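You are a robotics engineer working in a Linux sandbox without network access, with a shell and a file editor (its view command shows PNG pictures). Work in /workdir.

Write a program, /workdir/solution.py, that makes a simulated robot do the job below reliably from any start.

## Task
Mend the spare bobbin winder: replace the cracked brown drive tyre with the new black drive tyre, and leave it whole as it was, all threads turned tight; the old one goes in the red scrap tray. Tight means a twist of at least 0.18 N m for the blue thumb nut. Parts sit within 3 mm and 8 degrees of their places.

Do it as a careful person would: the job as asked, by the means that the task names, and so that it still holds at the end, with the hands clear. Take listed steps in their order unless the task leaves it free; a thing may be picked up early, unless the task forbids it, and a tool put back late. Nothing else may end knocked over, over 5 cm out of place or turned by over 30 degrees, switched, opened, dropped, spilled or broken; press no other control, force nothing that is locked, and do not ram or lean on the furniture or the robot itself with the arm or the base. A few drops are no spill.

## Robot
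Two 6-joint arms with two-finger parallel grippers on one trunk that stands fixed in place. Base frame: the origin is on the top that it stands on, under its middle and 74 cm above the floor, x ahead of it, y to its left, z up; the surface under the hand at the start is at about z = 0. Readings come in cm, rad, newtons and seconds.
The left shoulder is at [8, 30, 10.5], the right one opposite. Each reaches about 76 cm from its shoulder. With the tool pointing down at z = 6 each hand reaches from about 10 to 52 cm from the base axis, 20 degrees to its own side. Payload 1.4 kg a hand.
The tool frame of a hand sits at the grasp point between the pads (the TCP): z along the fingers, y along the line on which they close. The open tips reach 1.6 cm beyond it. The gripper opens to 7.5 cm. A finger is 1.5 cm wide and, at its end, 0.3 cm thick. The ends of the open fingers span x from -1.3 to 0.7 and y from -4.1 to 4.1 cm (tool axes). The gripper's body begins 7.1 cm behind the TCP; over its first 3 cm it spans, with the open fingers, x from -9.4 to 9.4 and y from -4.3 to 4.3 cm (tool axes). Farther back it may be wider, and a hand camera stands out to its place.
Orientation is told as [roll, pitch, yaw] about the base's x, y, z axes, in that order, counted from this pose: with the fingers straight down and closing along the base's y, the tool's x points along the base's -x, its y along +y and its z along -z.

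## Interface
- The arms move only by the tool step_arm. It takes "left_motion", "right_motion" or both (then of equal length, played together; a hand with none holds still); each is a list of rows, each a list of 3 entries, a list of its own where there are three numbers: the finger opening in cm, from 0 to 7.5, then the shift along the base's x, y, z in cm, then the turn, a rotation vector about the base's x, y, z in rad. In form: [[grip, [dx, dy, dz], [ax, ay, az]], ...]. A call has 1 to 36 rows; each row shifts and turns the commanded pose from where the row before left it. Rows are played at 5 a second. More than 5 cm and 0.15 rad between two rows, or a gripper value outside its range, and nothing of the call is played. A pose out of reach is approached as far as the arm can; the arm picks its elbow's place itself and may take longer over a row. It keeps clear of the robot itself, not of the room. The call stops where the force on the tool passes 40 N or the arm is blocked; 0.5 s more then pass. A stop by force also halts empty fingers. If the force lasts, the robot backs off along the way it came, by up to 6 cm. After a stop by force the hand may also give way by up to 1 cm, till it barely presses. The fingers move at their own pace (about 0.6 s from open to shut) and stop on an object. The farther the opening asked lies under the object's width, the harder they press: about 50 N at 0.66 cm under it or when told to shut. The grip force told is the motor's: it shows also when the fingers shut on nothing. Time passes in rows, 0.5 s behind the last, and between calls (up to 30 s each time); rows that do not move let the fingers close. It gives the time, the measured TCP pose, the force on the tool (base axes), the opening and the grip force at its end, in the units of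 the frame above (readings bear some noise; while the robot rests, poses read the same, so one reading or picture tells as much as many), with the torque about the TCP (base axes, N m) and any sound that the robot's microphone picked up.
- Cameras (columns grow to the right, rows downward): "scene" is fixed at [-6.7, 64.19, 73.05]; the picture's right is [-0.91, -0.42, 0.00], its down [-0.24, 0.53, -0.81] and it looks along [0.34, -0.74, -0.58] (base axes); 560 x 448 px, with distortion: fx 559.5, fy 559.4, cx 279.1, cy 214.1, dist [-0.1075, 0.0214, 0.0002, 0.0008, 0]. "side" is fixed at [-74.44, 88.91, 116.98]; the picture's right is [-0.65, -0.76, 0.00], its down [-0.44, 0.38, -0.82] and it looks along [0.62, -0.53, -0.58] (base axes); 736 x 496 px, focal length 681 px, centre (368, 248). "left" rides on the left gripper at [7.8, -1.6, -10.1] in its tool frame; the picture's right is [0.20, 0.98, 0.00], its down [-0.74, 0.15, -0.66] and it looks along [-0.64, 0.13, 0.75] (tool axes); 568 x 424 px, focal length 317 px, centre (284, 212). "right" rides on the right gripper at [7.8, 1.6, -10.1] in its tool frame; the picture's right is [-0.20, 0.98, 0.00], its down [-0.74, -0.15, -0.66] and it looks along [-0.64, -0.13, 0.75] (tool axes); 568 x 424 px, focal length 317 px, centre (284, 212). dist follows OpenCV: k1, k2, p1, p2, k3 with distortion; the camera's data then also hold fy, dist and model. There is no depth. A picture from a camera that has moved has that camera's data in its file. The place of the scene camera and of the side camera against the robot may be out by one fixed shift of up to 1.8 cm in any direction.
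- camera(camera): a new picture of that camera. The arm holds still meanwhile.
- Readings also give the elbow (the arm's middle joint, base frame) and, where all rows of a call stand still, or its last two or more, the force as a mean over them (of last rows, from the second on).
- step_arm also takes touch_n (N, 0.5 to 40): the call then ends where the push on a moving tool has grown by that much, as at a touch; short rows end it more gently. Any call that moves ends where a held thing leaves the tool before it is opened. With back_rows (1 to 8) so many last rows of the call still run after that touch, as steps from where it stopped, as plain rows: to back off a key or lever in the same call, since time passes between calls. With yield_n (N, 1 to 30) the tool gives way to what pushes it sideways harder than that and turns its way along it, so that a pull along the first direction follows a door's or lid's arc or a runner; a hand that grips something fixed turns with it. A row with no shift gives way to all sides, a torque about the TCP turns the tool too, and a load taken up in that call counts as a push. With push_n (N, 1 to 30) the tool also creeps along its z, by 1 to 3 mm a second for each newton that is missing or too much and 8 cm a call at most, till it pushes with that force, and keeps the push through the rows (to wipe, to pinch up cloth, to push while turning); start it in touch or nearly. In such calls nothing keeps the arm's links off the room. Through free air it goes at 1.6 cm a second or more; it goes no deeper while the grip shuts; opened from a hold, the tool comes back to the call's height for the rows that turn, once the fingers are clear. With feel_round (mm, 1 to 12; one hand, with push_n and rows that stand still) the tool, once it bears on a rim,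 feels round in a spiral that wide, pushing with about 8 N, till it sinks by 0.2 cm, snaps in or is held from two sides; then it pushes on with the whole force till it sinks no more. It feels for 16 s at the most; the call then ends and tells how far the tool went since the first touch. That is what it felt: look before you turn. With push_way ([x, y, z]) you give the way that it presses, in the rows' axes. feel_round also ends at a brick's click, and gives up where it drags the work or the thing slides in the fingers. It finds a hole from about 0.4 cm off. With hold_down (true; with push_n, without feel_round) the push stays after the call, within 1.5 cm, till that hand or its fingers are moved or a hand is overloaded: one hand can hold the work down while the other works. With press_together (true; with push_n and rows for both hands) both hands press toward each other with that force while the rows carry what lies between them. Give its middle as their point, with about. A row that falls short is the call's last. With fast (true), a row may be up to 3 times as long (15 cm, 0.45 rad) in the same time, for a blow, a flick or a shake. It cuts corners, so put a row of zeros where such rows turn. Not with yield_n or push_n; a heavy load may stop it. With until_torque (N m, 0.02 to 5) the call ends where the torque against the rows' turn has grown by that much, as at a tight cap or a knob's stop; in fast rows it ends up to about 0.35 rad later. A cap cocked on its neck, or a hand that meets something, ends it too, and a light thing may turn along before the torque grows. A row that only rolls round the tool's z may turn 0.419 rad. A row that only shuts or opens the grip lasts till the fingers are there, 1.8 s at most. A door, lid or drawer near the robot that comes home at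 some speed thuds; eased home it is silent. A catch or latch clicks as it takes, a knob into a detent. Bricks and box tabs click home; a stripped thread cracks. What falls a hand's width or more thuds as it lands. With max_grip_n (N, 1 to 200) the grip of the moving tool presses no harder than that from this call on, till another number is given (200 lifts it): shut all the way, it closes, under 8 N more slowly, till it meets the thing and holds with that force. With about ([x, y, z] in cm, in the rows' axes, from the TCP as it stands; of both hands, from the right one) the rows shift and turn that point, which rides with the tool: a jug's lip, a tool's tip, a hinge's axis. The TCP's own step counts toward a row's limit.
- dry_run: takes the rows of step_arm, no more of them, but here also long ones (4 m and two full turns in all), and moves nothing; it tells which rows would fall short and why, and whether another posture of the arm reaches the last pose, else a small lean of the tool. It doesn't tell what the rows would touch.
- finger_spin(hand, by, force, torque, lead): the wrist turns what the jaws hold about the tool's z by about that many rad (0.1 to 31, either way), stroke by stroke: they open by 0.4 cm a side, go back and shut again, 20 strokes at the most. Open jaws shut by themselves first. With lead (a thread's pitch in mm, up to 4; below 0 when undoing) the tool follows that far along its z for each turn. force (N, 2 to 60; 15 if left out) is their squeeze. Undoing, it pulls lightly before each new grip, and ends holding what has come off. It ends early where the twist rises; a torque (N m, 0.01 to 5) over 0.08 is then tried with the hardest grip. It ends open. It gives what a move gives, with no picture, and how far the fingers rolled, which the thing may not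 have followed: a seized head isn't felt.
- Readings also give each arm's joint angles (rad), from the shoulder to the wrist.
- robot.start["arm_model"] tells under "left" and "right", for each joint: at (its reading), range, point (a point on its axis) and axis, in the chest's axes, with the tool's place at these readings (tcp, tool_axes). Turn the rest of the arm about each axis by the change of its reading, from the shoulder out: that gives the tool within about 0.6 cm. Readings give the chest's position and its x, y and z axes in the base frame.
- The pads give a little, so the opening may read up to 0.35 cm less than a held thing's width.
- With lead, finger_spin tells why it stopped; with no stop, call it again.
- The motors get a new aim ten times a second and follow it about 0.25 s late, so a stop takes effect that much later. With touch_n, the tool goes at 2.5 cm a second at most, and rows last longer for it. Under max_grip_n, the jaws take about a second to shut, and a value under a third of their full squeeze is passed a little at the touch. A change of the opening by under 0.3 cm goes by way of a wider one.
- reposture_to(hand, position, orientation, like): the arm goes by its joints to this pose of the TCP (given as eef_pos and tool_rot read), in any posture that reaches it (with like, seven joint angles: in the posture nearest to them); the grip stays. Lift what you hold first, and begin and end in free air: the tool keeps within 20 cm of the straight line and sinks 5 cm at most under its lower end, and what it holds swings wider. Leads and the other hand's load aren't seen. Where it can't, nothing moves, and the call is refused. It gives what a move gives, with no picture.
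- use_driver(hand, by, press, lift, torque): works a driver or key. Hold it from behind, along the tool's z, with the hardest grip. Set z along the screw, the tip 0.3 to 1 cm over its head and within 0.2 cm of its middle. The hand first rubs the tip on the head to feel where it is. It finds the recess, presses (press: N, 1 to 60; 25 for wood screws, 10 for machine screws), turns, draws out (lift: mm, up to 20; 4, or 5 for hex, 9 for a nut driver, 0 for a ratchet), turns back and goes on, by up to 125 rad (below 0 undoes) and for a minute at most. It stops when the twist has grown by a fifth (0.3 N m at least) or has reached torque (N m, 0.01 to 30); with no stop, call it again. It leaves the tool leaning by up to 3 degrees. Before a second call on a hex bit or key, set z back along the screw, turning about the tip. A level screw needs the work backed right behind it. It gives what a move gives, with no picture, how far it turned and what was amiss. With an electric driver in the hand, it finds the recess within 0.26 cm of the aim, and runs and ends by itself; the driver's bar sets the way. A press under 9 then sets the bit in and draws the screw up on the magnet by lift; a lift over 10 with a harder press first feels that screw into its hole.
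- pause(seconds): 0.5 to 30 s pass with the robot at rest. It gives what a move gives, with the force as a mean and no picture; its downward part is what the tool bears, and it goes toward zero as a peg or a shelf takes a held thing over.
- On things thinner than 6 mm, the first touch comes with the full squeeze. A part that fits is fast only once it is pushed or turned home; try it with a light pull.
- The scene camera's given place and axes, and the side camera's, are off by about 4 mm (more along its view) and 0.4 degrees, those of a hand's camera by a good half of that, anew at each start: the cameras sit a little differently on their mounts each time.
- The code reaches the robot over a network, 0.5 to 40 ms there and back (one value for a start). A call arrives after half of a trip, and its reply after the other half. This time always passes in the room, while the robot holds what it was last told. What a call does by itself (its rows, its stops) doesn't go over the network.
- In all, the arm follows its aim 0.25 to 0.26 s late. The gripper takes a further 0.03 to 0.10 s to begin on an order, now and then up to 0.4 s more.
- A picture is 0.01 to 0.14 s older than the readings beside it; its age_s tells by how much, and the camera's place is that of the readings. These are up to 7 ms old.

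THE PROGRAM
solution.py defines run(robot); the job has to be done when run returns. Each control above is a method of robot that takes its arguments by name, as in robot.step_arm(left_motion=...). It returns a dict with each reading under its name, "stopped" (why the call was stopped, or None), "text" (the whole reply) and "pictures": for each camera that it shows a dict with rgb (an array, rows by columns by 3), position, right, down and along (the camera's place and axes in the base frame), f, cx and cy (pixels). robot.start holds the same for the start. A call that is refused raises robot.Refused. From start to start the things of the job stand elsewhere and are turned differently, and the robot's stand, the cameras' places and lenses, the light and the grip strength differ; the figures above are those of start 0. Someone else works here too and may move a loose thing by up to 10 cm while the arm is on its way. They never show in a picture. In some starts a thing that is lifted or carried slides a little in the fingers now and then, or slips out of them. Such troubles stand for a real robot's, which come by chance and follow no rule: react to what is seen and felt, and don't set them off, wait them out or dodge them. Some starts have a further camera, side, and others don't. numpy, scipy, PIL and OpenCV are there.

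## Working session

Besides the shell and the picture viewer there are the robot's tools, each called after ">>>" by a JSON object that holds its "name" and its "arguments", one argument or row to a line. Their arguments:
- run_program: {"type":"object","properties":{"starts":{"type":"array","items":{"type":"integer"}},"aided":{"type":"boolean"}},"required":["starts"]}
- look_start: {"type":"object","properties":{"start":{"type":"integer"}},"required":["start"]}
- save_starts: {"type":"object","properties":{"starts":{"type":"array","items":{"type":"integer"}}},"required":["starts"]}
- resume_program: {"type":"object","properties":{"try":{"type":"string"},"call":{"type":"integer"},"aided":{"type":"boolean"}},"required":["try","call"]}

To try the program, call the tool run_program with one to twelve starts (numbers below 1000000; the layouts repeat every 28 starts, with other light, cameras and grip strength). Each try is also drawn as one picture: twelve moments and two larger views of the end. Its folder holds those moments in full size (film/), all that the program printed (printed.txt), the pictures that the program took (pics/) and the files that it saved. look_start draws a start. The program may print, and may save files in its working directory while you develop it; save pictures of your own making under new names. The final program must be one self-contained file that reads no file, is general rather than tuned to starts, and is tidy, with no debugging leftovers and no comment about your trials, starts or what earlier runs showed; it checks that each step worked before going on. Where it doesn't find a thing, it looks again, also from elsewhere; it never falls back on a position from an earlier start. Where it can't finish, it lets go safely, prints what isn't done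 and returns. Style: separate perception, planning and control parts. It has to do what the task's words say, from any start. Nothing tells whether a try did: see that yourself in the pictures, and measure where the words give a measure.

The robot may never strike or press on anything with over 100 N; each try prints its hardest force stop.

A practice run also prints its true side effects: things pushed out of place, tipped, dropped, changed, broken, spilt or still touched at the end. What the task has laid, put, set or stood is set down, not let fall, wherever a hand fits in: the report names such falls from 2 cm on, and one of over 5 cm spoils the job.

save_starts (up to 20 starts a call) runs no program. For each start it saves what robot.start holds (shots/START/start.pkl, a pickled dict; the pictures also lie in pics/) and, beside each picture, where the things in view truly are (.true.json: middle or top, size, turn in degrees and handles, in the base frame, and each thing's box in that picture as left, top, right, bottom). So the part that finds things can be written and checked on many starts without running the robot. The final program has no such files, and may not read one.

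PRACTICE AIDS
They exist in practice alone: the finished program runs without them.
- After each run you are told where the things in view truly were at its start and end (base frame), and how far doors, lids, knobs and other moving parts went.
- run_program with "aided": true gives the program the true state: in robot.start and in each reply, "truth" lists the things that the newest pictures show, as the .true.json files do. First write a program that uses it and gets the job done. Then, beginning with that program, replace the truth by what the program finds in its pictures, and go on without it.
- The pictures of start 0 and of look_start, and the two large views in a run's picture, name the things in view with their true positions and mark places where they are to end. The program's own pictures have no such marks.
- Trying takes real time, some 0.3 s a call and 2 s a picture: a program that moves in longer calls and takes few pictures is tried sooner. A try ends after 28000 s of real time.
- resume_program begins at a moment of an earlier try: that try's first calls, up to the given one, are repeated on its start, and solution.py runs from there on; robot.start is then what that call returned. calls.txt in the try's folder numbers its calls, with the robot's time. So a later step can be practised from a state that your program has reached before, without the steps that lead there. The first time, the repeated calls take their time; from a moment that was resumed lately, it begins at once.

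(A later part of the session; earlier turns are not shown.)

```bash
cd /workdir; cat src/f_hand.py
```

```text
# ======================================================================================================
# Control: one hand
# ======================================================================================================

class Setback(Exception):
    """A step didn't work and may be tried again."""


class Missing(Setback):
    """A part is no longer at the point where it was."""

    def __init__(self, part, point, how):
        super().__init__(f"the {part.name} {how}")
        self.part, self.point = part, point


@dataclass
class Held:
    part: Part
    band: Band
    pose: Pose    # in the grip frame
    width: float  # between the fingers

    @property
    def pitch(self):
        """By how much the grip has to pitch to hold the part level."""
        return -float(np.arctan2(self.pose.axis[0], self.pose.axis[2]))


class Hand:
    """Moves one grip frame, allowing for the soft joints, and takes that hand's pictures.

    A joint moves only once its command leads it by more than its friction; a lead beyond that presses.
    """

    ROW_SHIFT, ROW_TURN, MOST_ROWS = 2.0, 0.13, 36
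    SQUEEZE = 30.0

    def __init__(self, robot, side):
        self.robot, self.side, self.reply = robot, side, robot.start
        self.arm = Arm(robot.start["arm_model"][side], np.array(robot.start["chest position"]))
        self.opening, self.held = WIDE_OPEN, None
        self.home = self.pose
        camera = self.read_tool.inverse() @ View(robot.start["pictures"][side]).camera
        self.mount = Pose((7.81, np.copysign(1.62, camera.p[1]), -10.03), camera.R)
        self.friction, self.lead = np.zeros(6), np.zeros(6)

    # ---- readings ----

    def reading(self, name):
        return np.array(self.reply[f"{self.side}_{name}"], float)

    @property
    def read_tool(self):
        axes = Rotation.from_euler("xyz", self.reading("tool_rot")).as_matrix() @ TOOL_DOWN
        return Pose(self.reading("eef_pos"), axes)

    @property
    def pose(self):
        return self.arm.true_tool(self.read_tool) @ GRIP

    @property
    def joints(self):
        return self.reading("joint angles")[Arm.MOVING]

    @property
    def width(self):
        return float(self.reading("gripper_width"))

    @property
    def twist(self):
        """The torque against a clockwise turn about the upright, with the wrist's own friction in it."""
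        return float(self.reading("wrist_torque")[2])

    @property
    def hull(self):
        return hand_hull(max(self.width, self.opening), self.held)

    def holding_over(self, point, axes):
        """The pose of the grip, with these axes, at which the held part would rest on a point."""
        return Pose(point - self.held.part.ground(Pose(R=axes) @ self.held.pose), axes)

    def holding_level(self, point, yaw):
        """The pose of the grip, turned to about this yaw, that puts the held part level at a point."""
        axes = turn(yaw * UP) @ swing(self.held.pose.axis, UP)
        return Pose(point - axes @ self.held.pose.p, axes)

    def picture(self):
        return self.robot.camera(camera=self.side)["pictures"][self.side]

    def look(self):
        """Take a picture; a held part's seat in the fingers is measured anew from it."""
        view = View(self.picture(), self.arm.true_tool(self.read_tool), self.width, self.mount)
        if self.held:
            fit = track_held(view, self.held)
            if fit.quality > PART_QUALITY:
                self.held.pose = fit.pose
            view = view.past([(self.held.part.shape, self.pose @ self.held.pose)])
        return view

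    # ---- moving ----

    def play(self, steps, **options):
        """Play steps of the tool's command; tells whether they all ran."""
        totals = np.cumsum([np.zeros(6)] + list(steps), axis=0)
        steps = np.diff(np.c_[totals[:, :3].round(2), totals[:, 3:].round(3)], axis=0)
        for first in range(0, len(steps), self.MOST_ROWS):
            batch = steps[first:first + self.MOST_ROWS]
            aim = self.read_tool.moved(self.arm.jacobian(self.joints) @ self.lead)
            for step in batch:
                aim = aim.moved(step)
            rows = [[float(self.opening), step[:3].tolist(), step[3:].tolist()] for step in batch]
            try:
                self.reply = self.robot.step_arm(**{f"{self.side}_motion": rows}, **options)
            except self.robot.Refused as refusal:
                raise Setback(f"a move of the {self.side} arm was refused ({refusal})") from refusal
            self.lead = np.linalg.pinv(self.arm.jacobian(self.joints)) @ self.read_tool.step_to(aim)
            cut_short = self.reply["stopped"] is not None or "out of reach" in self.reply["text"]
            if cut_short:
                self.lead = np.zeros(6)
            if self.held and self.width < self.held.width - 0.6:
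                lost, self.held = self.held, None
                self.set_opening(lost.band.opening)
                raise Missing(lost.part, self.pose.p, "slipped out of the fingers")
            if cut_short:
                return False
        return True

    def split(self, step, shift=4.5, angle=0.145):
        count = int(max(length(step[:3]) / shift, length(step[3:]) / angle)) + 1
        return [step / count] * count

    def steps_through(self, poses, pace=ROW_TURN):
        """Steps of the command that take the grip through the poses, led ahead by what friction swallows."""
        tool, joints, steps = self.read_tool, self.joints, []
        aim, trail = tool.moved(self.arm.jacobian(joints) @ self.lead), np.clip(self.lead, -self.friction, self.friction)
        for pose in poses:
            for step in self.split(tool.step_to(self.arm.read_tool(pose)), self.ROW_SHIFT, pace):
                tool, jacobian = tool.moved(step), self.arm.jacobian(joints)
                change = np.linalg.pinv(jacobian, 1e-3) @ step
                joints = joints + change
                trail += (0.85 * np.sign(change) * self.friction - trail) * np.minimum(np.abs(change) / 0.002, 1.0)
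                target = tool.moved(jacobian @ trail)
                steps += self.split(aim.step_to(target))
                aim = target
        return steps

    def follow(self, poses):
        """Go through free air by way of the poses; one that is just out of reach is passed by."""
        poses = [self.arm.eased(pose) for pose in poses]
        for _ in range(3):
            if self.play(self.steps_through(poses)):
                self.lead = np.clip(self.lead, -self.friction, self.friction)
                return
            stopped = self.reply["stopped"]
            gaps = [length(self.pose.step_to(pose) * (1, 1, 1, 10, 10, 10)) for pose in poses]
            poses = poses[np.argmin(gaps) + 2:] or poses[-1:]
            if stopped:
                break
        if gaps[-1] > 1.5:
            raise Setback(f"the {self.side} arm stopped on its way ({stopped or 'out of reach'})")

    def reaches(self, poses):
        """Ask the robot, without moving, whether the arm can go by way of the poses."""
        stride = 1 + len(poses) // self.MOST_ROWS
        tools = [self.read_tool] + [self.arm.read_tool(pose) for pose in poses[::-stride][::-1]]
        steps = [before.step_to(after) for before, after in zip(tools, tools[1:])]
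        rows = [[float(self.opening), step[:3].tolist(), step[3:].tolist()] for step in steps]
        return "fall short" not in self.robot.dry_run(**{f"{self.side}_motion": rows})["text"]

    def nudge(self, shift):
        self.play(self.steps_through([self.arm.eased(self.pose.shifted(shift))]))

    def push(self, shift):
        """Shift the command alone, whether or not the hand follows."""
        self.play(self.split(np.r_[shift, 0, 0, 0], self.ROW_SHIFT))

    def feel_along(self, way, most, stride=0.35):
        """Go a way in short steps, by so much at most, until something holds the hand back; tells whether it does."""
        start, lag, forces = self.pose.p, 0.0, []
        while (self.pose.p - start) @ way < most:
            before = self.pose.p
            (self.push if forces else self.nudge)(stride * way)
            lag = max(0.7 * lag + stride - (self.pose.p - before) @ way, 0.0)
            forces.append(-self.reading("contact_force") @ way)
            if len(forces) > 1 and (lag > 1.25 * stride or lag > 0.7 * stride and forces[-1] > np.median(forces[:-1]) + 3.0):
                return True
        return False

    def relax(self):
        """Bring the command back to where the hand is, so that it presses on nothing."""
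        self.play(self.split(-self.arm.jacobian(self.joints) @ self.lead))

    def screw(self, angle, pace=ROW_TURN, press=0.0, **options):
        """Turn the held nut about its upright axis, following its thread; tells whether it turned all the way."""
        start, centre, poses = self.pose, self.pose.at(self.held.pose.p), []
        for part in np.linspace(0, angle, int(abs(angle) / (0.97 * pace)) + 2)[1:]:
            spin, rise = turn(part * UP), THREAD_PITCH * part / (2 * np.pi) - press
            poses.append(Pose(centre + spin @ (start.p - centre) + rise * UP, spin @ start.R))
        return self.play(self.steps_through(poses, pace), **options)

    # ---- gripping ----

    def set_opening(self, opening, **options):
        self.opening = float(np.clip(opening, 0, WIDE_OPEN))
        self.play([np.zeros(6)], **options)

    def close_on(self, part, band, pose):
        """Shut the fingers on a part that was seen at the pose, and check by their opening that they hold it alone."""
        self.relax()
        self.set_opening(0, max_grip_n=self.SQUEEZE)
        if not -0.5 < self.width - band.width < 0.06:
            self.set_opening(max(self.width, band.width) + 2)
            raise Missing(part, pose.p, "isn't between the fingers")
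        inside = self.pose.inverse() @ pose
        self.held = Held(part, band, Pose(inside.p * (1, 0, 1), inside.R), self.width)

    def tip_over(self):
        """Tip a held part that stands on its edge toward its underside, letting it pivot in a light grip."""
        axis, radius = (self.pose @ self.held.pose).axis, self.held.part.shape.radius
        leans = np.linspace(angle_between(axis, UP), 0.75, 8)
        arc = radius * (np.outer(np.sin(leans), UP) - np.outer(np.cos(leans), unit(axis * (1, 1, 0))))
        poses = [self.pose.shifted(point - arc[0] - 1.0 * UP) for point in arc]
        self.play(self.steps_through(poses), max_grip_n=self.SQUEEZE / 3)

    def let_go(self, gap):
        self.relax()
        self.held = None
        self.set_opening(self.width + gap)

    def calibrate(self):
        """Measure the joints' friction, and how the camera sits against the fingers."""
        change = 0.05 * np.array([1, -1, 1, -0.8, 0.8, 1])
        leads = []
        for sense in (1, -1, 1, -1):
            self.play([self.arm.jacobian(self.joints + sense * change / 2) @ (sense * change / 4)] * 4)
            leads.append(self.lead)
        self.friction = np.clip(np.abs(np.diff(leads, axis=0)).mean(0) / 2, 0.002, 0.025)
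        self.lead = -np.sign(change) * self.friction
        scenes = []
        for opening in (2.0, 4.5, WIDE_OPEN):
            self.set_opening(opening)
            scenes.append((View(self.picture(), Pose(), mount=self.mount), [(Fingers(self.width), Pose())]))
        fit = fit_outline(scenes, Pose(), spread_of(0.2, 0.2, 0.003, 0.003), reach=8)
        if fit.quality > 0.5:
            self.mount = fit.pose.inverse() @ self.mount
```

```bash
cd /workdir; sed -n 1,380p src/g_job.py
```

```text
# ======================================================================================================
# Control: getting about and looking
# ======================================================================================================

class Scout:
    """Takes the hands about the bench, and keeps the record of the bench up to date by looking."""

    SEARCH_POINTS = [(x, y) for y in (0, -14, 14, -27) for x in (34, 18)]

    def __init__(self, robot):
        self.robot, self.bench = robot, Bench()
        self.hands = [Hand(robot, side) for side in ("right", "left")]
        self.camera_shifts = {name: np.zeros(3) for name in ("scene", "side") if name in robot.start["pictures"]}
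        self.worker, self.helper = self.hands

    @property
    def holder(self):
        return next((hand for hand in self.hands if hand.held), None)

    def other(self, hand):
        return self.helper if hand is self.worker else self.worker

    def route(self, hand, goal):
        """Take the other hand out of the way, and give this one's waypoints to a goal."""
        self.withdraw(self.other(hand))
        return plan_route(hand.arm, hand.pose, goal, hand.hull, self.bench.obstacles(), bool(hand.held))

    def travel(self, hand, goal):
        hand.follow(self.route(hand, goal))

    def withdraw(self, hand):
        if length(hand.pose.p - hand.home.p) > 4:
            hand.follow(plan_route(hand.arm, hand.pose, hand.home, hand.hull, self.bench.obstacles(), False))

    def look_at(self, point, height, hand=None, unlike=()):
        """Take a picture from about so high over a point, unlike the views given; None if no hand gets there."""
        hand, eyes, options = hand or self.holder, [view.camera.p for view in unlike], []
        for each in [hand] if hand else self.hands:
            if not each.held:
                each.opening = WIDE_OPEN
            options += [(*view, each) for view in plan_views(each.arm, point, height, each.hull, self.bench.obstacles(), eyes)]
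        for _, grip, hand in sorted(options, key=lambda option: -option[0]):
            route = self.route(hand, grip)
            if hand.reaches(route):
                hand.follow(route)
                return hand.look()
        return None

    def fixed_view(self, name):
        view = View(self.robot.camera(camera=name)["pictures"][name])
        view.camera = view.camera.shifted(self.camera_shifts[name])
        return view

    def search_views(self, near=None):
        """Views for a search: of the place where the thing was, then from the fixed cameras, then of the whole bench."""
        def from_over(points):
            return filter(None, (self.look_at(np.r_[point[:2], MAT_TOP], 13.5) for point in points))

        points = self.SEARCH_POINTS
        if near is not None:
            yield from from_over([near])
            points = sorted(points, key=lambda point: level_distance(point, near))
        for hand in self.hands:
            if not hand.held:
                self.withdraw(hand)
        yield from map(self.fixed_view, self.camera_shifts)
        yield from from_over(points)

    def note_bare_mat(self, view):
        self.bench.bare_mat |= from_above(view, "green", MAT_TOP)[1]

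    # ---- the winder ----

    def take_bearings(self, hand, view, seen):
        """The winder stands upright on the mat: correct the arm's readings by how its camera saw it."""
        tool = Pose(view.tool.p, swing(seen.axis, UP) @ view.tool.R)
        winder = tool @ view.tool.inverse() @ seen
        if hand is self.worker or level_distance(winder.p, self.bench.winder.p) > 3.5:
            self.bench.winder = Pose(np.r_[winder.p[:2], MAT_TOP], winder.R)
        tool = tool.shifted(self.bench.winder.p - winder.p)
        hand.arm.correct(hand.read_tool, tool)
        return view.taken_from(tool)

    def spindle_feet(self, view, near, within):
        """Places at which the spindle may stand, going by one view."""
        nuts = spot_part(view, NUT, MAT_TOP + NUT.seat, cells_near(near, within)) if NUT in self.bench.stack else []
        mat = mat_region(self.bench.bare_mat | from_above(view, "green", MAT_TOP)[1], 1.0)
        return ([nut - NUT.seat * UP for score, nut in nuts if score > 0.75]
                or spot_winder(view, mat & cells_near(near, within + 8)))

    def sight_winder(self, hand, foot):
        """Look for the winder from close by, with its spindle standing about at foot; tells whether it is there."""
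        view = self.look_at(foot + 6 * UP, 7.0, hand)
        if view is None:
            return False
        fits = [acquire_winder(view, self.bench.stack, guess) for guess in self.spindle_feet(view, foot, 6.0) + [foot]]
        best = max(fits, key=lambda fit: fit.quality)
        if best.quality > WINDER_QUALITY:
            self.note_bare_mat(self.take_bearings(hand, view, best.pose))
        return best.quality > WINDER_QUALITY

    def choose_worker(self, foot):
        """The hand that can turn farther round the spindle works on it."""
        worker, helper = (np.ptp(plan_strokes(hand.arm, foot)) for hand in (self.worker, self.helper))
        if helper > worker + 0.15:
            self.worker, self.helper = self.helper, self.worker

    def find_winder(self):
        if self.bench.winder is None:
            feet = (foot for view in self.search_views() for foot in self.spindle_feet(view, CELLS.mean((0, 1)), 24.0))
        else:
            last = self.bench.winder.p
            feet = chain([last], (foot for view in self.search_views(last) for foot in self.spindle_feet(view, last, 15.0)))
        for foot in feet:
            self.choose_worker(foot)
            if self.sight_winder(self.holder or self.worker, foot):
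                return self.choose_worker(self.bench.winder.p)
        raise Setback("the winder can't be found")

    def watch_winder(self, hand):
        """Take a picture at the winder, and take the hand's bearings from it."""
        view = hand.look()
        model, spread = winder_model(self.bench.stack), spread_of(0.3, 0.2, 0.01, 0.03)
        fit = track(view, model, self.bench.winder, spread, 0.72)
        if fit.quality < 0.5:
            raise Setback("the winder isn't where it was")
        return self.take_bearings(hand, view, fit.pose)

    def brief(self, hand):
        """Let a hand that hasn't seen the winder yet take its bearings from it."""
        if not hand.arm.lean.any():
            self.sight_winder(hand, self.bench.winder.p)

    def survey(self):
        """Find the winder, and line the fixed cameras up on it."""
        views = {name: self.fixed_view(name) for name in self.camera_shifts}
        self.find_winder()
        for name, view in views.items():
            for _, nut in spot_part(view, NUT, MAT_TOP + NUT.seat, cells_near(self.bench.winder.p, 4.0))[:1]:
                shift = self.bench.on_spindle(NUT.seat).p - nut
                self.camera_shifts[name] += shift
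                view.camera = view.camera.shifted(shift)
                self.note_bare_mat(view)

    # ---- the other things ----

    def find_tray(self):
        for view in self.search_views(self.bench.tray and self.bench.tray.p):
            tray = spot_tray(view)
            if tray is not None:
                self.bench.tray = tray
                return
        raise Setback("the red scrap tray can't be found")

    def spot_loose(self, view, part):
        """Where a loose part may lie, going by one view, as (score, point): on the winder's body, on the mat or beside it."""
        view, region = view.past(self.bench.covers), mat_region(self.bench.bare_mat, 6.0)
        for thing in ROBOT_ITSELF:
            region &= thing.distance(CELLS) > 1
        spots = spot_part(view, part, MAT_TOP + BODY_HEIGHT, self.bench.body.distance(CELLS) < 0)
        return sorted(spots + spot_part(view, part, MAT_TOP, region), key=lambda spot: -spot[0])

    def likely_places(self, part, near):
        """Search the bench for a loose part; gives likely places as they show, and the doubtful ones last."""
        doubtful = []
        for view in self.search_views(near):
            spots = self.spot_loose(view, part)
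            yield from (point for score, point in spots if score > 0.7)
            doubtful += spots
        yield from (point for score, point in sorted(doubtful, key=lambda spot: -spot[0]) if score > 0.4)

    def examine(self, part, point, within, sides):
        """Look for a loose part round a point, from so many sides at least; gives the view that shows it, or None."""
        bench, views, found = self.bench, [], []
        while len(views) < (3 if found else sides):
            view = self.look_at(point, 6.5 + within / 2, unlike=views)
            if view is None:
                break
            views.append(view.past(bench.covers))
            fits = acquire_part(views[-1], part, Pose(point), within, bench.grounds(point, within))
            fits = [fit for fit in fits if bench.admits(part, fit.pose)]
            if fits and fits[0].quality > SURE_QUALITY:
                bench.loose[part] = fits[0].pose
                return view
            found += [(fit.pose, view) for fit in fits[:3]]
        qualities = [quality_in(views, part, pose) for pose, _ in found]
        if max(qualities, default=0) < 0.55:
            return None
        bench.loose[part], view = found[np.argmax(qualities)]
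        return view

    def find_part(self, part):
        """Find a loose part: round the point where it went missing, or else anywhere; gives the view that shows it."""
        missed, tried, view = self.bench.missed.get(part), [], None
        places = self.likely_places(part, missed)
        if missed is not None:
            for hand in (self.helper, self.worker):
                self.brief(hand)
            view = self.examine(part, np.r_[missed[:2], MAT_TOP], 10.0, 2)
            places = chain(self.bench.nooks(missed)[:5], places)
        while view is None:
            point = next(places, None)
            if point is None:
                raise Setback(f"the {part.name} can't be found")
            if all(length(point - other) > 2.5 for other in tried):
                tried.append(point)
                view = self.examine(part, point, 4.9, 1)
        return view


# ======================================================================================================
# Control: handling the parts
# ======================================================================================================

HOVER = 4.5


def steer(hand, aim, tolerance, tries=4):
    """Look and correct until the grip is at the pose that aim gives from a fresh picture."""
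    for _ in range(tries):
        goal = aim()
        step = hand.pose.step_to(goal)
        if length(step[:2]) < tolerance and abs(step[2]) < max(tolerance, 0.13) and length(step[3:5]) < 0.04:
            return
        hand.follow([goal])


class Carrier:
    """Picks loose parts up from the bench and sets them down."""

    def __init__(self, scout):
        self.scout, self.bench = scout, scout.bench
        self.failed_grasps = []

    def feasible(self, hand, grasps):
        """The best of the grasps that the arm can really go to, those like one that failed last; None if there is none."""
        def failures(grasp):
            return sum(length(grasp.pose.step_to(other) * (1, 1, 1, 4, 4, 4)) < 2.0 for other in self.failed_grasps)

        for grasp in sorted(grasps, key=lambda grasp: 4 * failures(grasp) - grasp.score)[:25]:
            if hand.reaches(self.scout.route(hand, grasp.pose @ raised(HOVER)) + [grasp.pose @ raised(-1.0)]):
                return grasp
        return None

    def grasp_for(self, hand, part):
        return self.feasible(hand, plan_picking(self.bench, hand.arm, part))

    def picker(self, part, wanted):
        """The hand that is to pick a loose part up: the wanted one, unless the other gets at it far better."""
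        grasp, other = self.grasp_for(wanted, part), self.scout.other(wanted)
        if grasp is None:
            return other
        rival = grasp.score < -6 and self.grasp_for(other, part)
        return other if rival and rival.score > grasp.score + 3 else wanted

    def look_for(self, hand, part):
        """Take a picture of a loose part; if it lies by the winder, take the hand's bearings from that too."""
        if self.bench.body.distance(self.bench.loose[part].p) < part.shape.radius:
            with suppress(Setback):
                return self.scout.watch_winder(hand).past(self.bench.covers)
        return hand.look().past(self.bench.covers)

    def hover_over(self, hand, part):
        """Bring the open hand over a loose part, following it if it has been moved; gives the grasp."""
        hand.opening = WIDE_OPEN
        for _ in range(5):
            grasp, expected = self.grasp_for(hand, part), self.bench.loose[part]
            if grasp is None:
                raise Missing(part, expected.p, f"lies where the {hand.side} hand can't get at it")
            self.scout.travel(hand, grasp.pose @ raised(HOVER))
            fits = acquire_part(self.look_for(hand, part), part, expected, 12.0)
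            if not fits:
                self.failed_grasps.append(grasp.pose)
                raise Missing(part, expected.p, "isn't where it was")
            seen = self.bench.loose[part] = fits[0].pose
            if length(seen.p - expected.p) < 1.5 and angle_between(seen.axis, expected.axis) < 0.1:
                break
        return grasp

    def pick_up(self, hand, part):
        loose, grasp = self.bench.loose, self.hover_over(hand, part)
        band, axis = grasp.band, grasp.pose.axis

        def over_band(height):
            return Pose(loose[part].at(band.height * UP) + height * axis, grasp.pose.R)

        def aim(height):
            fit = track(self.look_for(hand, part), part.model, loose[part], spread_of(0.3, 0.15, 0.02), 0.6)
            if fit.quality > PART_QUALITY:
                loose[part] = fit.pose
            elif fit.samples:
                raise Missing(part, loose[part].p, "isn't where it was")
            return over_band(height)

        self.failed_grasps.append(grasp.pose)
        top = part.extent(loose[part].axis, axis) - band.height * loose[part].axis @ axis
        hand.set_opening(band.opening)
        hand.follow([over_band(top + 1.6), over_band(top + 0.6)])
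        steer(hand, lambda: aim(top + 0.5), 0.25)
        hand.follow([over_band(0.4 - band.depth)])
        hand.feel_along(-axis, over_band(-0.2 - band.depth).local(hand.pose.p)[2])
        hand.relax()
        miss = hand.pose.local(aim(-band.depth).p)
        if abs(miss[0]) > 0.3 + 0.06 * band.width or not -0.4 < miss[2] < 0.85:
            raise Missing(part, loose[part].p, "isn't between the fingers")
        hand.close_on(part, band, loose.pop(part))
        hand.follow([hand.pose.shifted(2.0 * UP)])
        hand.look()
        self.failed_grasps.clear()

    def carry_over(self, hand, spot):
        """Carry the held part to where it can be lowered on to a spot, and look down; None if it can't get there."""
        held = hand.held
        grasp = self.feasible(hand, plan_laying(hand.arm, held.part, held.band, spot, self.bench.obstacles(), held.pitch))
        if grasp is None:
            return None
        self.scout.travel(hand, hand.holding_over(spot + 3.5 * UP, grasp.pose.R))
        return hand.look()

    def set_down(self, hand, spot):
        """Lower the held part from over a spot until it rests there, and let go."""
        part = hand.held.part
        hand.follow([hand.holding_over(spot + 1.0 * UP, hand.pose.R)])
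        if not hand.feel_along(-UP, 3.2):
            raise Setback(f"nothing bears the {part.name} where it was to be set down")
        if angle_between((hand.pose @ hand.held.pose).axis, UP) > 1.15:
            hand.tip_over()
        rest = Pose(part.ground(hand.pose @ hand.held.pose))
        hand.let_go(1.2)
        self.bench.loose[part] = rest
        hand.follow([hand.pose.shifted(HOVER * UP)])

    def parking_spot(self, part, hands):
        """Where to lay a part; the small ones leave room for passing a tyre from hand to hand, if they can."""
        bench, spot = self.bench, None
        holds = [(hand.arm, hand.held.band, hand.held.pitch) if hand.held else (hand.arm, part.band, 0.0) for hand in hands]
        if OLD_TYRE in bench.stack:
            passing = plan_parking(bench, [(hand.arm, TREAD, 0.0) for hand in self.scout.hands], OLD_TYRE, bench.obstacles())
            if passing is not None:
                kept = Obstacle(Pose(passing), (0, 0), TYRE_SHAPE.radius + 0.5, MAT_TOP + TYRE_SHAPE.height)
                spot = plan_parking(bench, holds, part, bench.obstacles() + [kept])
        return plan_parking(bench, holds, part, bench.obstacles()) if spot is None else spot

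    def park(self, hand, hands):
        """Lay the held part on a bare spot of the mat that all of these hands reach."""
        part = hand.held.part
        for _ in range(6):
            spot = self.parking_spot(part, hands)
            if spot is None:
                break
            view = self.carry_over(hand, spot)
            if view is None:
                self.bench.bare_mat &= ~cells_near(spot, 1.0)
                continue
            seen, green = from_above(view, "green", MAT_TOP)
            under = seen & cells_near(spot, part.shape.radius + 0.8)
            if np.sum(under & ~green) <= 0.1 * np.sum(under):
                return self.set_down(hand, spot)
            self.bench.bare_mat &= green | ~(seen & cells_near(spot, 8.0))
        raise Setback(f"there is no room on the mat for the {part.name}")

    def lay_in_tray(self, hand):
        """Lay the held tyre in the middle of the tray."""
        for _ in range(4):
            expected = self.bench.tray
            view = self.carry_over(hand, expected.at(TRAY_FLOOR * UP))
            if view is None:
                raise Setback(f"the {hand.side} hand doesn't reach the tray")
            tray = spot_tray(view)
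            if tray is None:
                self.scout.find_tray()
                continue
            self.bench.tray = tray
            if level_distance(tray.p, expected.p) < 1.5:
                return self.set_down(hand, tray.at(TRAY_FLOOR * UP))
        raise Setback("the tray isn't where it was")


class Fitter:
    """Takes parts off the spindle and threads them on."""
```

```bash
cd /workdir; sed -n 381,760p src/g_job.py
```

```text
    def __init__(self, scout):
        self.scout, self.bench = scout, scout.bench

    @property
    def hand(self):
        return self.scout.worker

    def yaw_range(self):
        return plan_strokes(self.hand.arm, self.bench.winder.p, self.hand.held.pitch if self.hand.held else 0.0)

    def spindle_yaw(self):
        return float(np.clip(self.hand.arm.bearing(self.bench.winder.p), *self.yaw_range()))

    def on_axis(self, height, yaw):
        return upright(self.bench.on_spindle(height).p, yaw)

    def holding_on_axis(self, height, yaw, offset=0.0):
        """The grip that holds the part level on the spindle's axis; the offset counts away from the camera."""
        return self.hand.holding_level(self.on_axis(height, yaw).at((offset, 0, 0)), yaw)

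    def held_height(self):
        return self.bench.winder.local(self.hand.pose.at(self.hand.held.pose.p))[2]

    def holds_on_spindle(self):
        hand = self.hand
        return hand.held and level_distance(hand.pose.p, self.bench.winder.p) < 2.0 and self.held_height() < SPINDLE_HEIGHT - 0.1

    def hover(self, yaw):
        self.hand.opening = WIDE_OPEN
        self.scout.travel(self.hand, self.on_axis(SPINDLE_HEIGHT + 2.8, yaw))

    def reach_round(self, part, yaw):
        """Bring the open fingers round the top part of the stack."""
        hand, height = self.hand, self.bench.stack[part]

        def aim(height):
            self.scout.watch_winder(hand)
            return self.on_axis(height, yaw)

        self.hover(yaw)
        hand.opening = part.band.opening
        hand.follow([aim(SPINDLE_HEIGHT + 2.2), self.on_axis(height + part.shape.height + 0.3, yaw)])
        steer(hand, lambda: aim(height + part.tip_height), 0.15)

    def take_hold(self, part):
        self.hand.close_on(part, part.band, self.bench.on_spindle(self.bench.stack[part]))
        del self.bench.stack[part]

    def leave_on_spindle(self):
        part, height = self.hand.held.part, self.held_height()
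        self.hand.let_go(part.band.opening - part.band.width + 0.4)
        self.bench.stack[part] = height

    def draw_off(self):
        """Lift the held part along the spindle until it is clear of it."""
        if self.hand.feel_along(UP, SPINDLE_HEIGHT + 0.4 - self.held_height(), 0.6):
            raise Setback(f"the {self.hand.held.part.name} sticks on the spindle")
        self.hand.look()

    def take_off(self, part):
        self.reach_round(part, self.spindle_yaw())
        self.take_hold(part)
        self.draw_off()

    def measure(self, part):
        """Note from a fresh picture how high a part sits on the spindle."""
        view = self.scout.watch_winder(self.hand)
        self.bench.stack.pop(part, None)
        height, quality = height_on_spindle(view, part, self.bench.winder, part.seat - 0.2, part.seat + 1.2)
        if quality < PART_QUALITY:
            raise Missing(part, self.bench.winder.p, "isn't on the spindle")
        self.bench.stack[part] = height
        return height

    def look_on_spindle(self, part):
        """Look whether a lost part has fallen back on to the stack or hangs on the spindle's tip."""
        self.hover(self.spindle_yaw())
        try:
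            self.measure(part)
        except Missing:
            fits = acquire_part(self.hand.look(), part, self.bench.on_spindle(SPINDLE_HEIGHT - 0.7), 1.0)
            if fits and fits[0].quality > FALLEN_QUALITY and level_distance(fits[0].pose.p, self.bench.winder.p) < 0.8:
                self.bench.loose[part] = fits[0].pose

    def centre_over(self, height, yaw, tolerance, offset=0.0):
        """Steer the held part on to the spindle's axis at a height."""
        def aim():
            self.scout.watch_winder(self.hand)
            if abs(self.hand.held.pitch) > 0.3:
                raise Setback(f"the {self.hand.held.part.name} has shifted in the fingers")
            return self.holding_on_axis(height, yaw, offset)

        steer(self.hand, aim, tolerance, 5)

    def bring_over_spindle(self, yaw):
        self.scout.travel(self.hand, self.holding_on_axis(SPINDLE_HEIGHT + 1.5, yaw))
        self.centre_over(SPINDLE_HEIGHT + 1.2, yaw, 0.6)

    def put_on(self, part):
        """Thread the held part on the spindle and down to its seat."""
        hand, yaw = self.hand, self.spindle_yaw()
        self.bring_over_spindle(yaw)
        mouth, tolerance = (HUB_HEIGHT, 0.12) if part is NEW_TYRE else (SPINDLE_HEIGHT, 0.08)
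        hand.follow([self.holding_on_axis(height, yaw) for height in (SPINDLE_HEIGHT + 0.6, mouth + 0.3)])
        for offset in (0, 0, -0.07, 0.07, -0.14, 0.14, 0):
            self.centre_over(mouth + 0.25, yaw, tolerance, offset)
            hand.feel_along(-UP, mouth - part.seat + 1.0)
            self.scout.watch_winder(hand)
            if self.held_height() < part.seat + 0.4:
                break
            hand.nudge(0.3 * UP)
        else:
            raise Setback(f"the {part.name} doesn't go on the spindle")
        self.leave_on_spindle()
        hand.follow([self.on_axis(SPINDLE_HEIGHT + 2.0, yaw)])
        if self.measure(part) > part.seat + 0.15:
            raise Setback(f"the {part.name} isn't down on its seat")
        self.bench.stack[part] = part.seat


class NutDriver(Fitter):
    """Turns the thumb nut off and on, stroke by stroke."""

    SEATING_TORQUE, TIGHT_TORQUE = 0.15, 0.25  # N m; the second is 0.18 with a margin for the rough reading
    MOST_TURN = 60.0

    def strokes(self):
        return range(int(self.MOST_TURN / max(np.ptp(self.yaw_range()), 1.0)))

    def is_loose(self):
        """Try the held nut with a light pull; if it gives, look whether it has really left the spindle."""
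        hand, before = self.hand, self.hand.pose
        hand.relax()
        hand.nudge(0.7 * UP)
        if hand.pose.p[2] - before.p[2] > 0.17:
            hand.nudge(0.4 * UP)
            rise = hand.pose.p - before.p
            self.scout.watch_winder(hand)
            if self.held_height() > SPINDLE_HEIGHT + 0.25:
                return True
            hand.nudge(-rise)
        return False

    def regrip(self, end):
        """Let go of the nut, swing the open fingers back round it to an end of their range, and take hold again."""
        hand = self.hand
        self.leave_on_spindle()
        bearing, yaw = hand.arm.bearing(self.bench.winder.p), self.yaw_range()[end]
        goal = self.on_axis(self.bench.stack[NUT] + NUT.tip_height, yaw)
        hand.follow(plan_swivel(hand.pose, goal, wrap(yaw - bearing) - wrap(hand.pose.yaw - bearing)))
        steer(hand, lambda: self.on_axis(self.measure(NUT) + NUT.tip_height, yaw), 0.28)
        self.take_hold(NUT)

    def unscrew(self):
        first, last = self.yaw_range()
        self.reach_round(NUT, first)
        self.take_hold(NUT)
        for _ in self.strokes():
            nearly_off = self.held_height() > SPINDLE_HEIGHT - 0.32
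            self.hand.screw(last - first)
            if nearly_off and self.is_loose():
                return self.draw_off()
            self.regrip(0)
        raise Setback("the thumb nut doesn't come off")

    def start(self):
        """Set the held nut on the spindle, and turn it until its thread has taken."""
        hand, (first, last) = self.hand, self.yaw_range()
        self.bring_over_spindle(last)
        hand.follow([self.holding_on_axis(SPINDLE_HEIGHT + 0.35, last)])
        for offset in (0, 0, -0.07, 0.07, -0.14, 0.14, 0):
            self.centre_over(SPINDLE_HEIGHT + 0.3, last, 0.1, offset)
            hand.feel_along(-UP, 1.2)
            self.scout.watch_winder(hand)
            hand.screw(first - last, press=0.5, until_torque=self.SEATING_TORQUE)
            if not self.is_loose():
                return self.regrip(1)
            hand.follow(plan_swivel(hand.pose, self.holding_on_axis(SPINDLE_HEIGHT + 0.6, last), (last - first) / 2))
        raise Setback("the thumb nut doesn't take on its thread")

    def run_down(self):
        """Turn the held nut down until it bears on the collar; gives the twist that is read while it runs free."""
        idle, stalls = [0.04], 0
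        for _ in self.strokes():
            free = self.hand.screw(-np.ptp(self.yaw_range()), press=0.2, until_torque=self.SEATING_TORQUE)
            twist = self.hand.twist
            self.regrip(1)
            if free and twist < np.median(idle) + self.SEATING_TORQUE:
                idle.append(twist)
                stalls = 0
            elif self.held_height() < NUT.seat + 0.15:
                return max(float(np.median(idle)), 0.02)
            else:
                stalls += 1
            if stalls == 4:
                self.leave_on_spindle()
                self.unscrew()
                break
        raise Setback("the thumb nut doesn't run down on its thread")

    def tighten(self):
        """Run the nut down, then turn it a little at a time, pressing the winder to the mat, until it is tight."""
        hand = self.hand
        if not hand.held:
            self.reach_round(NUT, self.yaw_range()[1])
            self.take_hold(NUT)
        idle = self.run_down()
        heading = self.bench.winder.yaw
        for _ in range(3):
            twists = [0.0]
            for _ in range(int(np.ptp(self.yaw_range()) / 0.25)):
                hand.screw(-0.25, 0.05, press=0.7)
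                twists.append(hand.twist - idle)
                if np.mean(twists[-2:]) > self.TIGHT_TORQUE:
                    return self.leave_on_spindle()
                self.scout.watch_winder(hand)
                if abs(wrap(self.bench.winder.yaw - heading)) > 0.12:
                    raise Setback("the winder turns along with the thumb nut")
            self.regrip(1)
        raise Setback("the thumb nut doesn't come tight")


# ======================================================================================================
# Control: the job
# ======================================================================================================

class Job:
    """The steps of the repair, each of which can be begun again after a setback."""

    TRIES = 6

    def __init__(self, robot):
        self.scout = Scout(robot)
        self.bench = self.scout.bench
        self.carrier, self.fitter, self.driver = Carrier(self.scout), Fitter(self.scout), NutDriver(self.scout)

    # ---- getting hold of a part ----

    def is_lost(self, part):
        return not self.scout.holder and part not in self.bench.loose and part not in self.bench.stack

    def fetch(self, part, wanted):
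        """Get a part into a hand, wherever it is: into the wanted one if that can get at it."""
        scout, bench = self.scout, self.bench
        if scout.holder:
            return
        if part is NUT and part in bench.stack:
            self.driver.unscrew()
        elif part in bench.stack:
            self.fitter.take_off(part)
        else:
            if self.is_lost(part):
                scout.find_part(part)
            hand = self.carrier.picker(part, wanted)
            scout.brief(hand)
            self.carrier.pick_up(hand, part)

    def get_hold(self, part, wanted):
        """Get a part squarely into the wanted hand, by way of a spot on the mat if need be."""
        for _ in range(4):
            self.fetch(part, wanted)
            holder = self.scout.holder
            if holder is wanted and holder.held.band is part.band and abs(holder.held.pitch) < 0.25:
                return
            self.carrier.park(holder, {holder, wanted})
        raise Setback(f"the {wanted.side} hand gets no proper hold of the {part.name}")

    # ---- the steps ----

    def look_round(self, part):
        for hand in self.scout.hands:
            if not hand.friction.any():
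                hand.calibrate()
        self.scout.survey()
        self.scout.find_tray()
        self.scout.find_part(part)

    def lay_aside(self, part):
        self.fetch(part, self.scout.worker)
        self.carrier.park(self.scout.holder, {self.scout.holder, self.scout.worker})

    def scrap(self, part):
        scout, bench = self.scout, self.bench
        if self.is_lost(part) and lies_in_tray(scout.find_part(part), bench.loose[part]):
            return
        grasps = plan_laying(scout.worker.arm, part, part.band, bench.tray.at(TRAY_FLOOR * UP), bench.obstacles(but=part))
        hand = scout.worker if self.carrier.feasible(scout.worker, grasps) else scout.helper
        self.get_hold(part, hand)
        self.carrier.lay_in_tray(hand)
        view = hand.look()
        if not any(lies_in_tray(view, fit.pose) for fit in acquire_part(view, part, bench.loose[part], 6.0)[:1]):
            raise Missing(part, bench.loose[part].p, "doesn't lie in the tray")

    def fit(self, part):
        if self.bench.stack.get(part, np.inf) > part.seat + 0.15:
            self.get_hold(part, self.scout.worker)
            self.fitter.put_on(part)

    def do_up(self, part):
        if part not in self.bench.stack:
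            self.get_hold(part, self.scout.worker)
            self.driver.start()
        self.driver.tighten()
        self.driver.hover(self.driver.spindle_yaw())
        if abs(self.driver.measure(part) - part.seat) > 0.2:
            raise Setback(f"the {part.name} isn't down on its seat")

    # ---- setbacks ----

    def recover(self, part):
        """Find out again where the winder stands, and whether a part that isn't accounted for sits on it."""
        scout, bench = self.scout, self.bench
        if self.fitter.holds_on_spindle():
            self.fitter.leave_on_spindle()
        scout.find_winder()
        if not scout.holder and part not in bench.loose:
            bench.missed.setdefault(part, bench.winder.p)
            self.fitter.look_on_spindle(part)

    def attempt(self, name, step, part):
        for number in range(self.TRIES):
            try:
                if number and self.bench.winder is not None:
                    self.recover(part)
                step(part)
                return True
            except Setback as setback:
                print(f"{name}: {setback}")
                if isinstance(setback, Missing):
                    self.bench.loose.pop(setback.part, None)
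                    self.bench.missed[setback.part] = setback.point
        return False

    def stand_clear(self):
        """Let go safely of what is still held, and take the hands away."""
        for number in range(self.TRIES):
            try:
                holder = self.scout.holder
                if self.fitter.holds_on_spindle():
                    self.fitter.leave_on_spindle()
                elif holder and number == 0:
                    self.carrier.park(holder, {holder})
                elif holder and holder.feel_along(-UP, 20.0):
                    holder.let_go(1.2)
                for hand in self.scout.hands:
                    self.scout.withdraw(hand)
                return
            except Setback as setback:
                print(f"stand clear: {setback}")

    def run(self):
        steps = [("look round the bench", self.look_round, NEW_TYRE)]
        steps += [(f"take off the {part.name}", self.lay_aside, part) for part in (NUT, COLLAR, PLATE)]
        steps += [("lay the old tyre in the scrap tray", self.scrap, OLD_TYRE)]
        steps += [(f"fit the {part.name}", self.fit, part) for part in (NEW_TYRE, PLATE, COLLAR)]
        steps += [("do up the thumb nut", self.do_up, NUT)]
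        try:
            while steps and self.attempt(*steps[0]):
                del steps[0]
        finally:
            self.stand_clear()
            print("Not done: " + "; ".join(name for name, _, _ in steps) if steps else "The winder is mended.")


def run(robot):
    Job(robot).run()
```

```bash
cd /workdir; cat dev/tr.sh; cat dev/x_drop.py; for s in 24 14 25; do echo == $s; grep "DROP\|SETBACK" runs/022_start$s/trace.txt | cut -c1-200; done; ls runs/022_start24 | head
```

```text
#!/bin/bash
# tr.sh run.start from to [steps]
D=$(printf '/workdir/runs/%03d_start%s' ${1%.*} ${1#*.})
awk -v a=$2 -v b=$3 '$1>=a && $1<=b' $D/trace.txt | { if [ -z "$4" ]; then grep -v '^ *[0-9]* *\. '; else cat; fi; } | sed -E 's/= track <.*-> /T /; s/= track_held .*-> /H /; s/= height_on_spindle ([a-z]*).*-> /h \1 /; s/ a-?0.000,-?0.000//g; s/([^0-9])0\./\1./g' | tr -s ' ' | cut -c1-${W:-170}


# experiment: the fingers open by themselves during some carries
_D=dict(n=0,rng=None,seen=set())
_play=Hand.play
def _dplay(self,steps,**o):
    steps=list(steps)
    if _D['rng'] is None: _D['rng']=np.random.default_rng(int(np.asarray(self.robot.start['pictures']['scene']['rgb']).sum()))
    rng=_D['rng']
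    if self.held and not o and len(steps)>5 and length(np.sum(steps,0)[:2])>5 and (self.held.part,_D['step']) not in _D['seen'] and rng.random()<(1.0 if self.held.part is PLATE else 0.2):
        _D['n']+=1; _D['seen'].add((self.held.part,_D['step'])); k=int(rng.integers(1,len(steps)-1))
        _w(f"DROP {_f(self.held.part)} at row {k}/{len(steps)}")
        rows=[[0.0 if i<k else 7.5,np.round(s[:3],2).tolist(),np.round(s[3:],3).tolist()] for i,s in enumerate(steps[:k+1])][:36]
        self.robot.step_arm(**{f"{self.side}_motion":rows}); self.robot.step_arm(**{f"{self.side}_motion":[[7.5,[0,0,0],[0,0,0]]]*4})
        self.reply=self.robot.step_arm(**{f"{self.side}_motion":[[7.5,[0,0,0],[0,0,0]]]}); self.lead=np.zeros(6)
        part,self.held=self.held.part,None; self.set_opening(part.band.opening)
        raise Missing(part,self.pose.p,"slipped out of the fingers")
    return _play(self,steps,**o)
Hand.play=_dplay
_att=Job.attempt
def _datt(self,name,*a): _D['step']=name; return _att(self,name,*a)
Job.attempt=_datt
== 24
 143       DROP nut at row 6/17
 147       ! SETBACK in travel: the blue thumb nut slipped out of the fingers
 152      ! SETBACK in measure: the blue thumb nut isn't on the spindle
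 176      ! SETBACK in pick_up: the blue thumb nut isn't between the fingers
 181      ! SETBACK in measure: the blue thumb nut isn't on the spindle
 234       DROP collar at row 12/14
 238       ! SETBACK in travel: the brass collar slipped out of the fingers
 243      ! SETBACK in measure: the brass collar isn't on the spindle
 300       DROP plate at row 11/13
 304       ! SETBACK in travel: the clamp plate slipped out of the fingers
 309      ! SETBACK in measure: the clamp plate isn't on the spindle
 421       DROP plate at row 11/13
 425       ! SETBACK in travel: the clamp plate slipped out of the fingers
 430      ! SETBACK in measure: the clamp plate isn't on the spindle
 536       ! SETBACK in pick_up: the blue thumb nut isn't between the fingers
 541      ! SETBACK in measure: the blue thumb nut isn't on the spindle
 566       ! SETBACK in pick_up: the blue thumb nut isn't between the fingers
 571      ! SETBACK in measure: the blue thumb nut isn't on the spindle
 592       ! SETBACK in pick_up: the blue thumb nut isn't between the fingers
 597      ! SETBACK in measure: the blue thumb nut isn't on the spindle
 622       ! SETBACK in pick_up: the blue thumb nut isn't between the fingers
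 627      ! SETBACK in measure: the blue thumb nut isn't on the spindle
 768     ! SETBACK in start: the thumb nut doesn't take on its thread
 896     ! SETBACK in start: the thumb nut doesn't take on its thread
== 14
 176       DROP plate at row 6/12
 180       ! SETBACK in travel: the clamp plate slipped out of the fingers
 185      ! SETBACK in measure: the clamp plate isn't on the spindle
 249        DROP brown at row 3/15
 253        ! SETBACK in travel: the cracked brown tyre slipped out of the fingers
 258      ! SETBACK in measure: the cracked brown tyre isn't on the spindle
 305     ! SETBACK in lay_in_tray: the tray isn't where it was
 429        DROP plate at row 25/40
 433        ! SETBACK in travel: the clamp plate slipped out of the fingers
 438      ! SETBACK in measure: the clamp plate isn't on the spindle
 465        ! SETBACK in travel: the clamp plate slipped out of the fingers
 470      ! SETBACK in measure: the clamp plate isn't on the spindle
 484        ! SETBACK in hover_over: the clamp plate isn't where it was
 489      ! SETBACK in measure: the clamp plate isn't on the spindle
 629       DROP nut at row 13/18
 633       ! SETBACK in travel: the blue thumb nut slipped out of the fingers
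 638      ! SETBACK in measure: the blue thumb nut isn't on the spindle
== 25
 156       DROP nut at row 14/16
 160       ! SETBACK in travel: the blue thumb nut slipped out of the fingers
 165      ! SETBACK in measure: the blue thumb nut isn't on the spindle
 249       DROP plate at row 1/11
 253       ! SETBACK in travel: the clamp plate slipped out of the fingers
 373       DROP plate at row 10/12
 377       ! SETBACK in travel: the clamp plate slipped out of the fingers
 382      ! SETBACK in measure: the clamp plate isn't on the spindle
 422        ! SETBACK in hover_over: the clamp plate lies where the left hand can't get at it
 427      ! SETBACK in measure: the clamp plate isn't on the spindle
 435        ! SETBACK in hover_over: the clamp plate isn't where it was
 442      ! SETBACK in measure: the clamp plate isn't on the spindle
 450        ! SETBACK in hover_over: the clamp plate isn't where it was
 457      ! SETBACK in measure: the clamp plate isn't on the spindle
 465        ! SETBACK in hover_over: the clamp plate isn't where it was
 472      ! SETBACK in measure: the clamp plate isn't on the spindle
 480        ! SETBACK in hover_over: the clamp plate isn't where it was
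calls.txt
film
film.png
log.pkl
pics
printed.txt
solution.py
trace.txt
```

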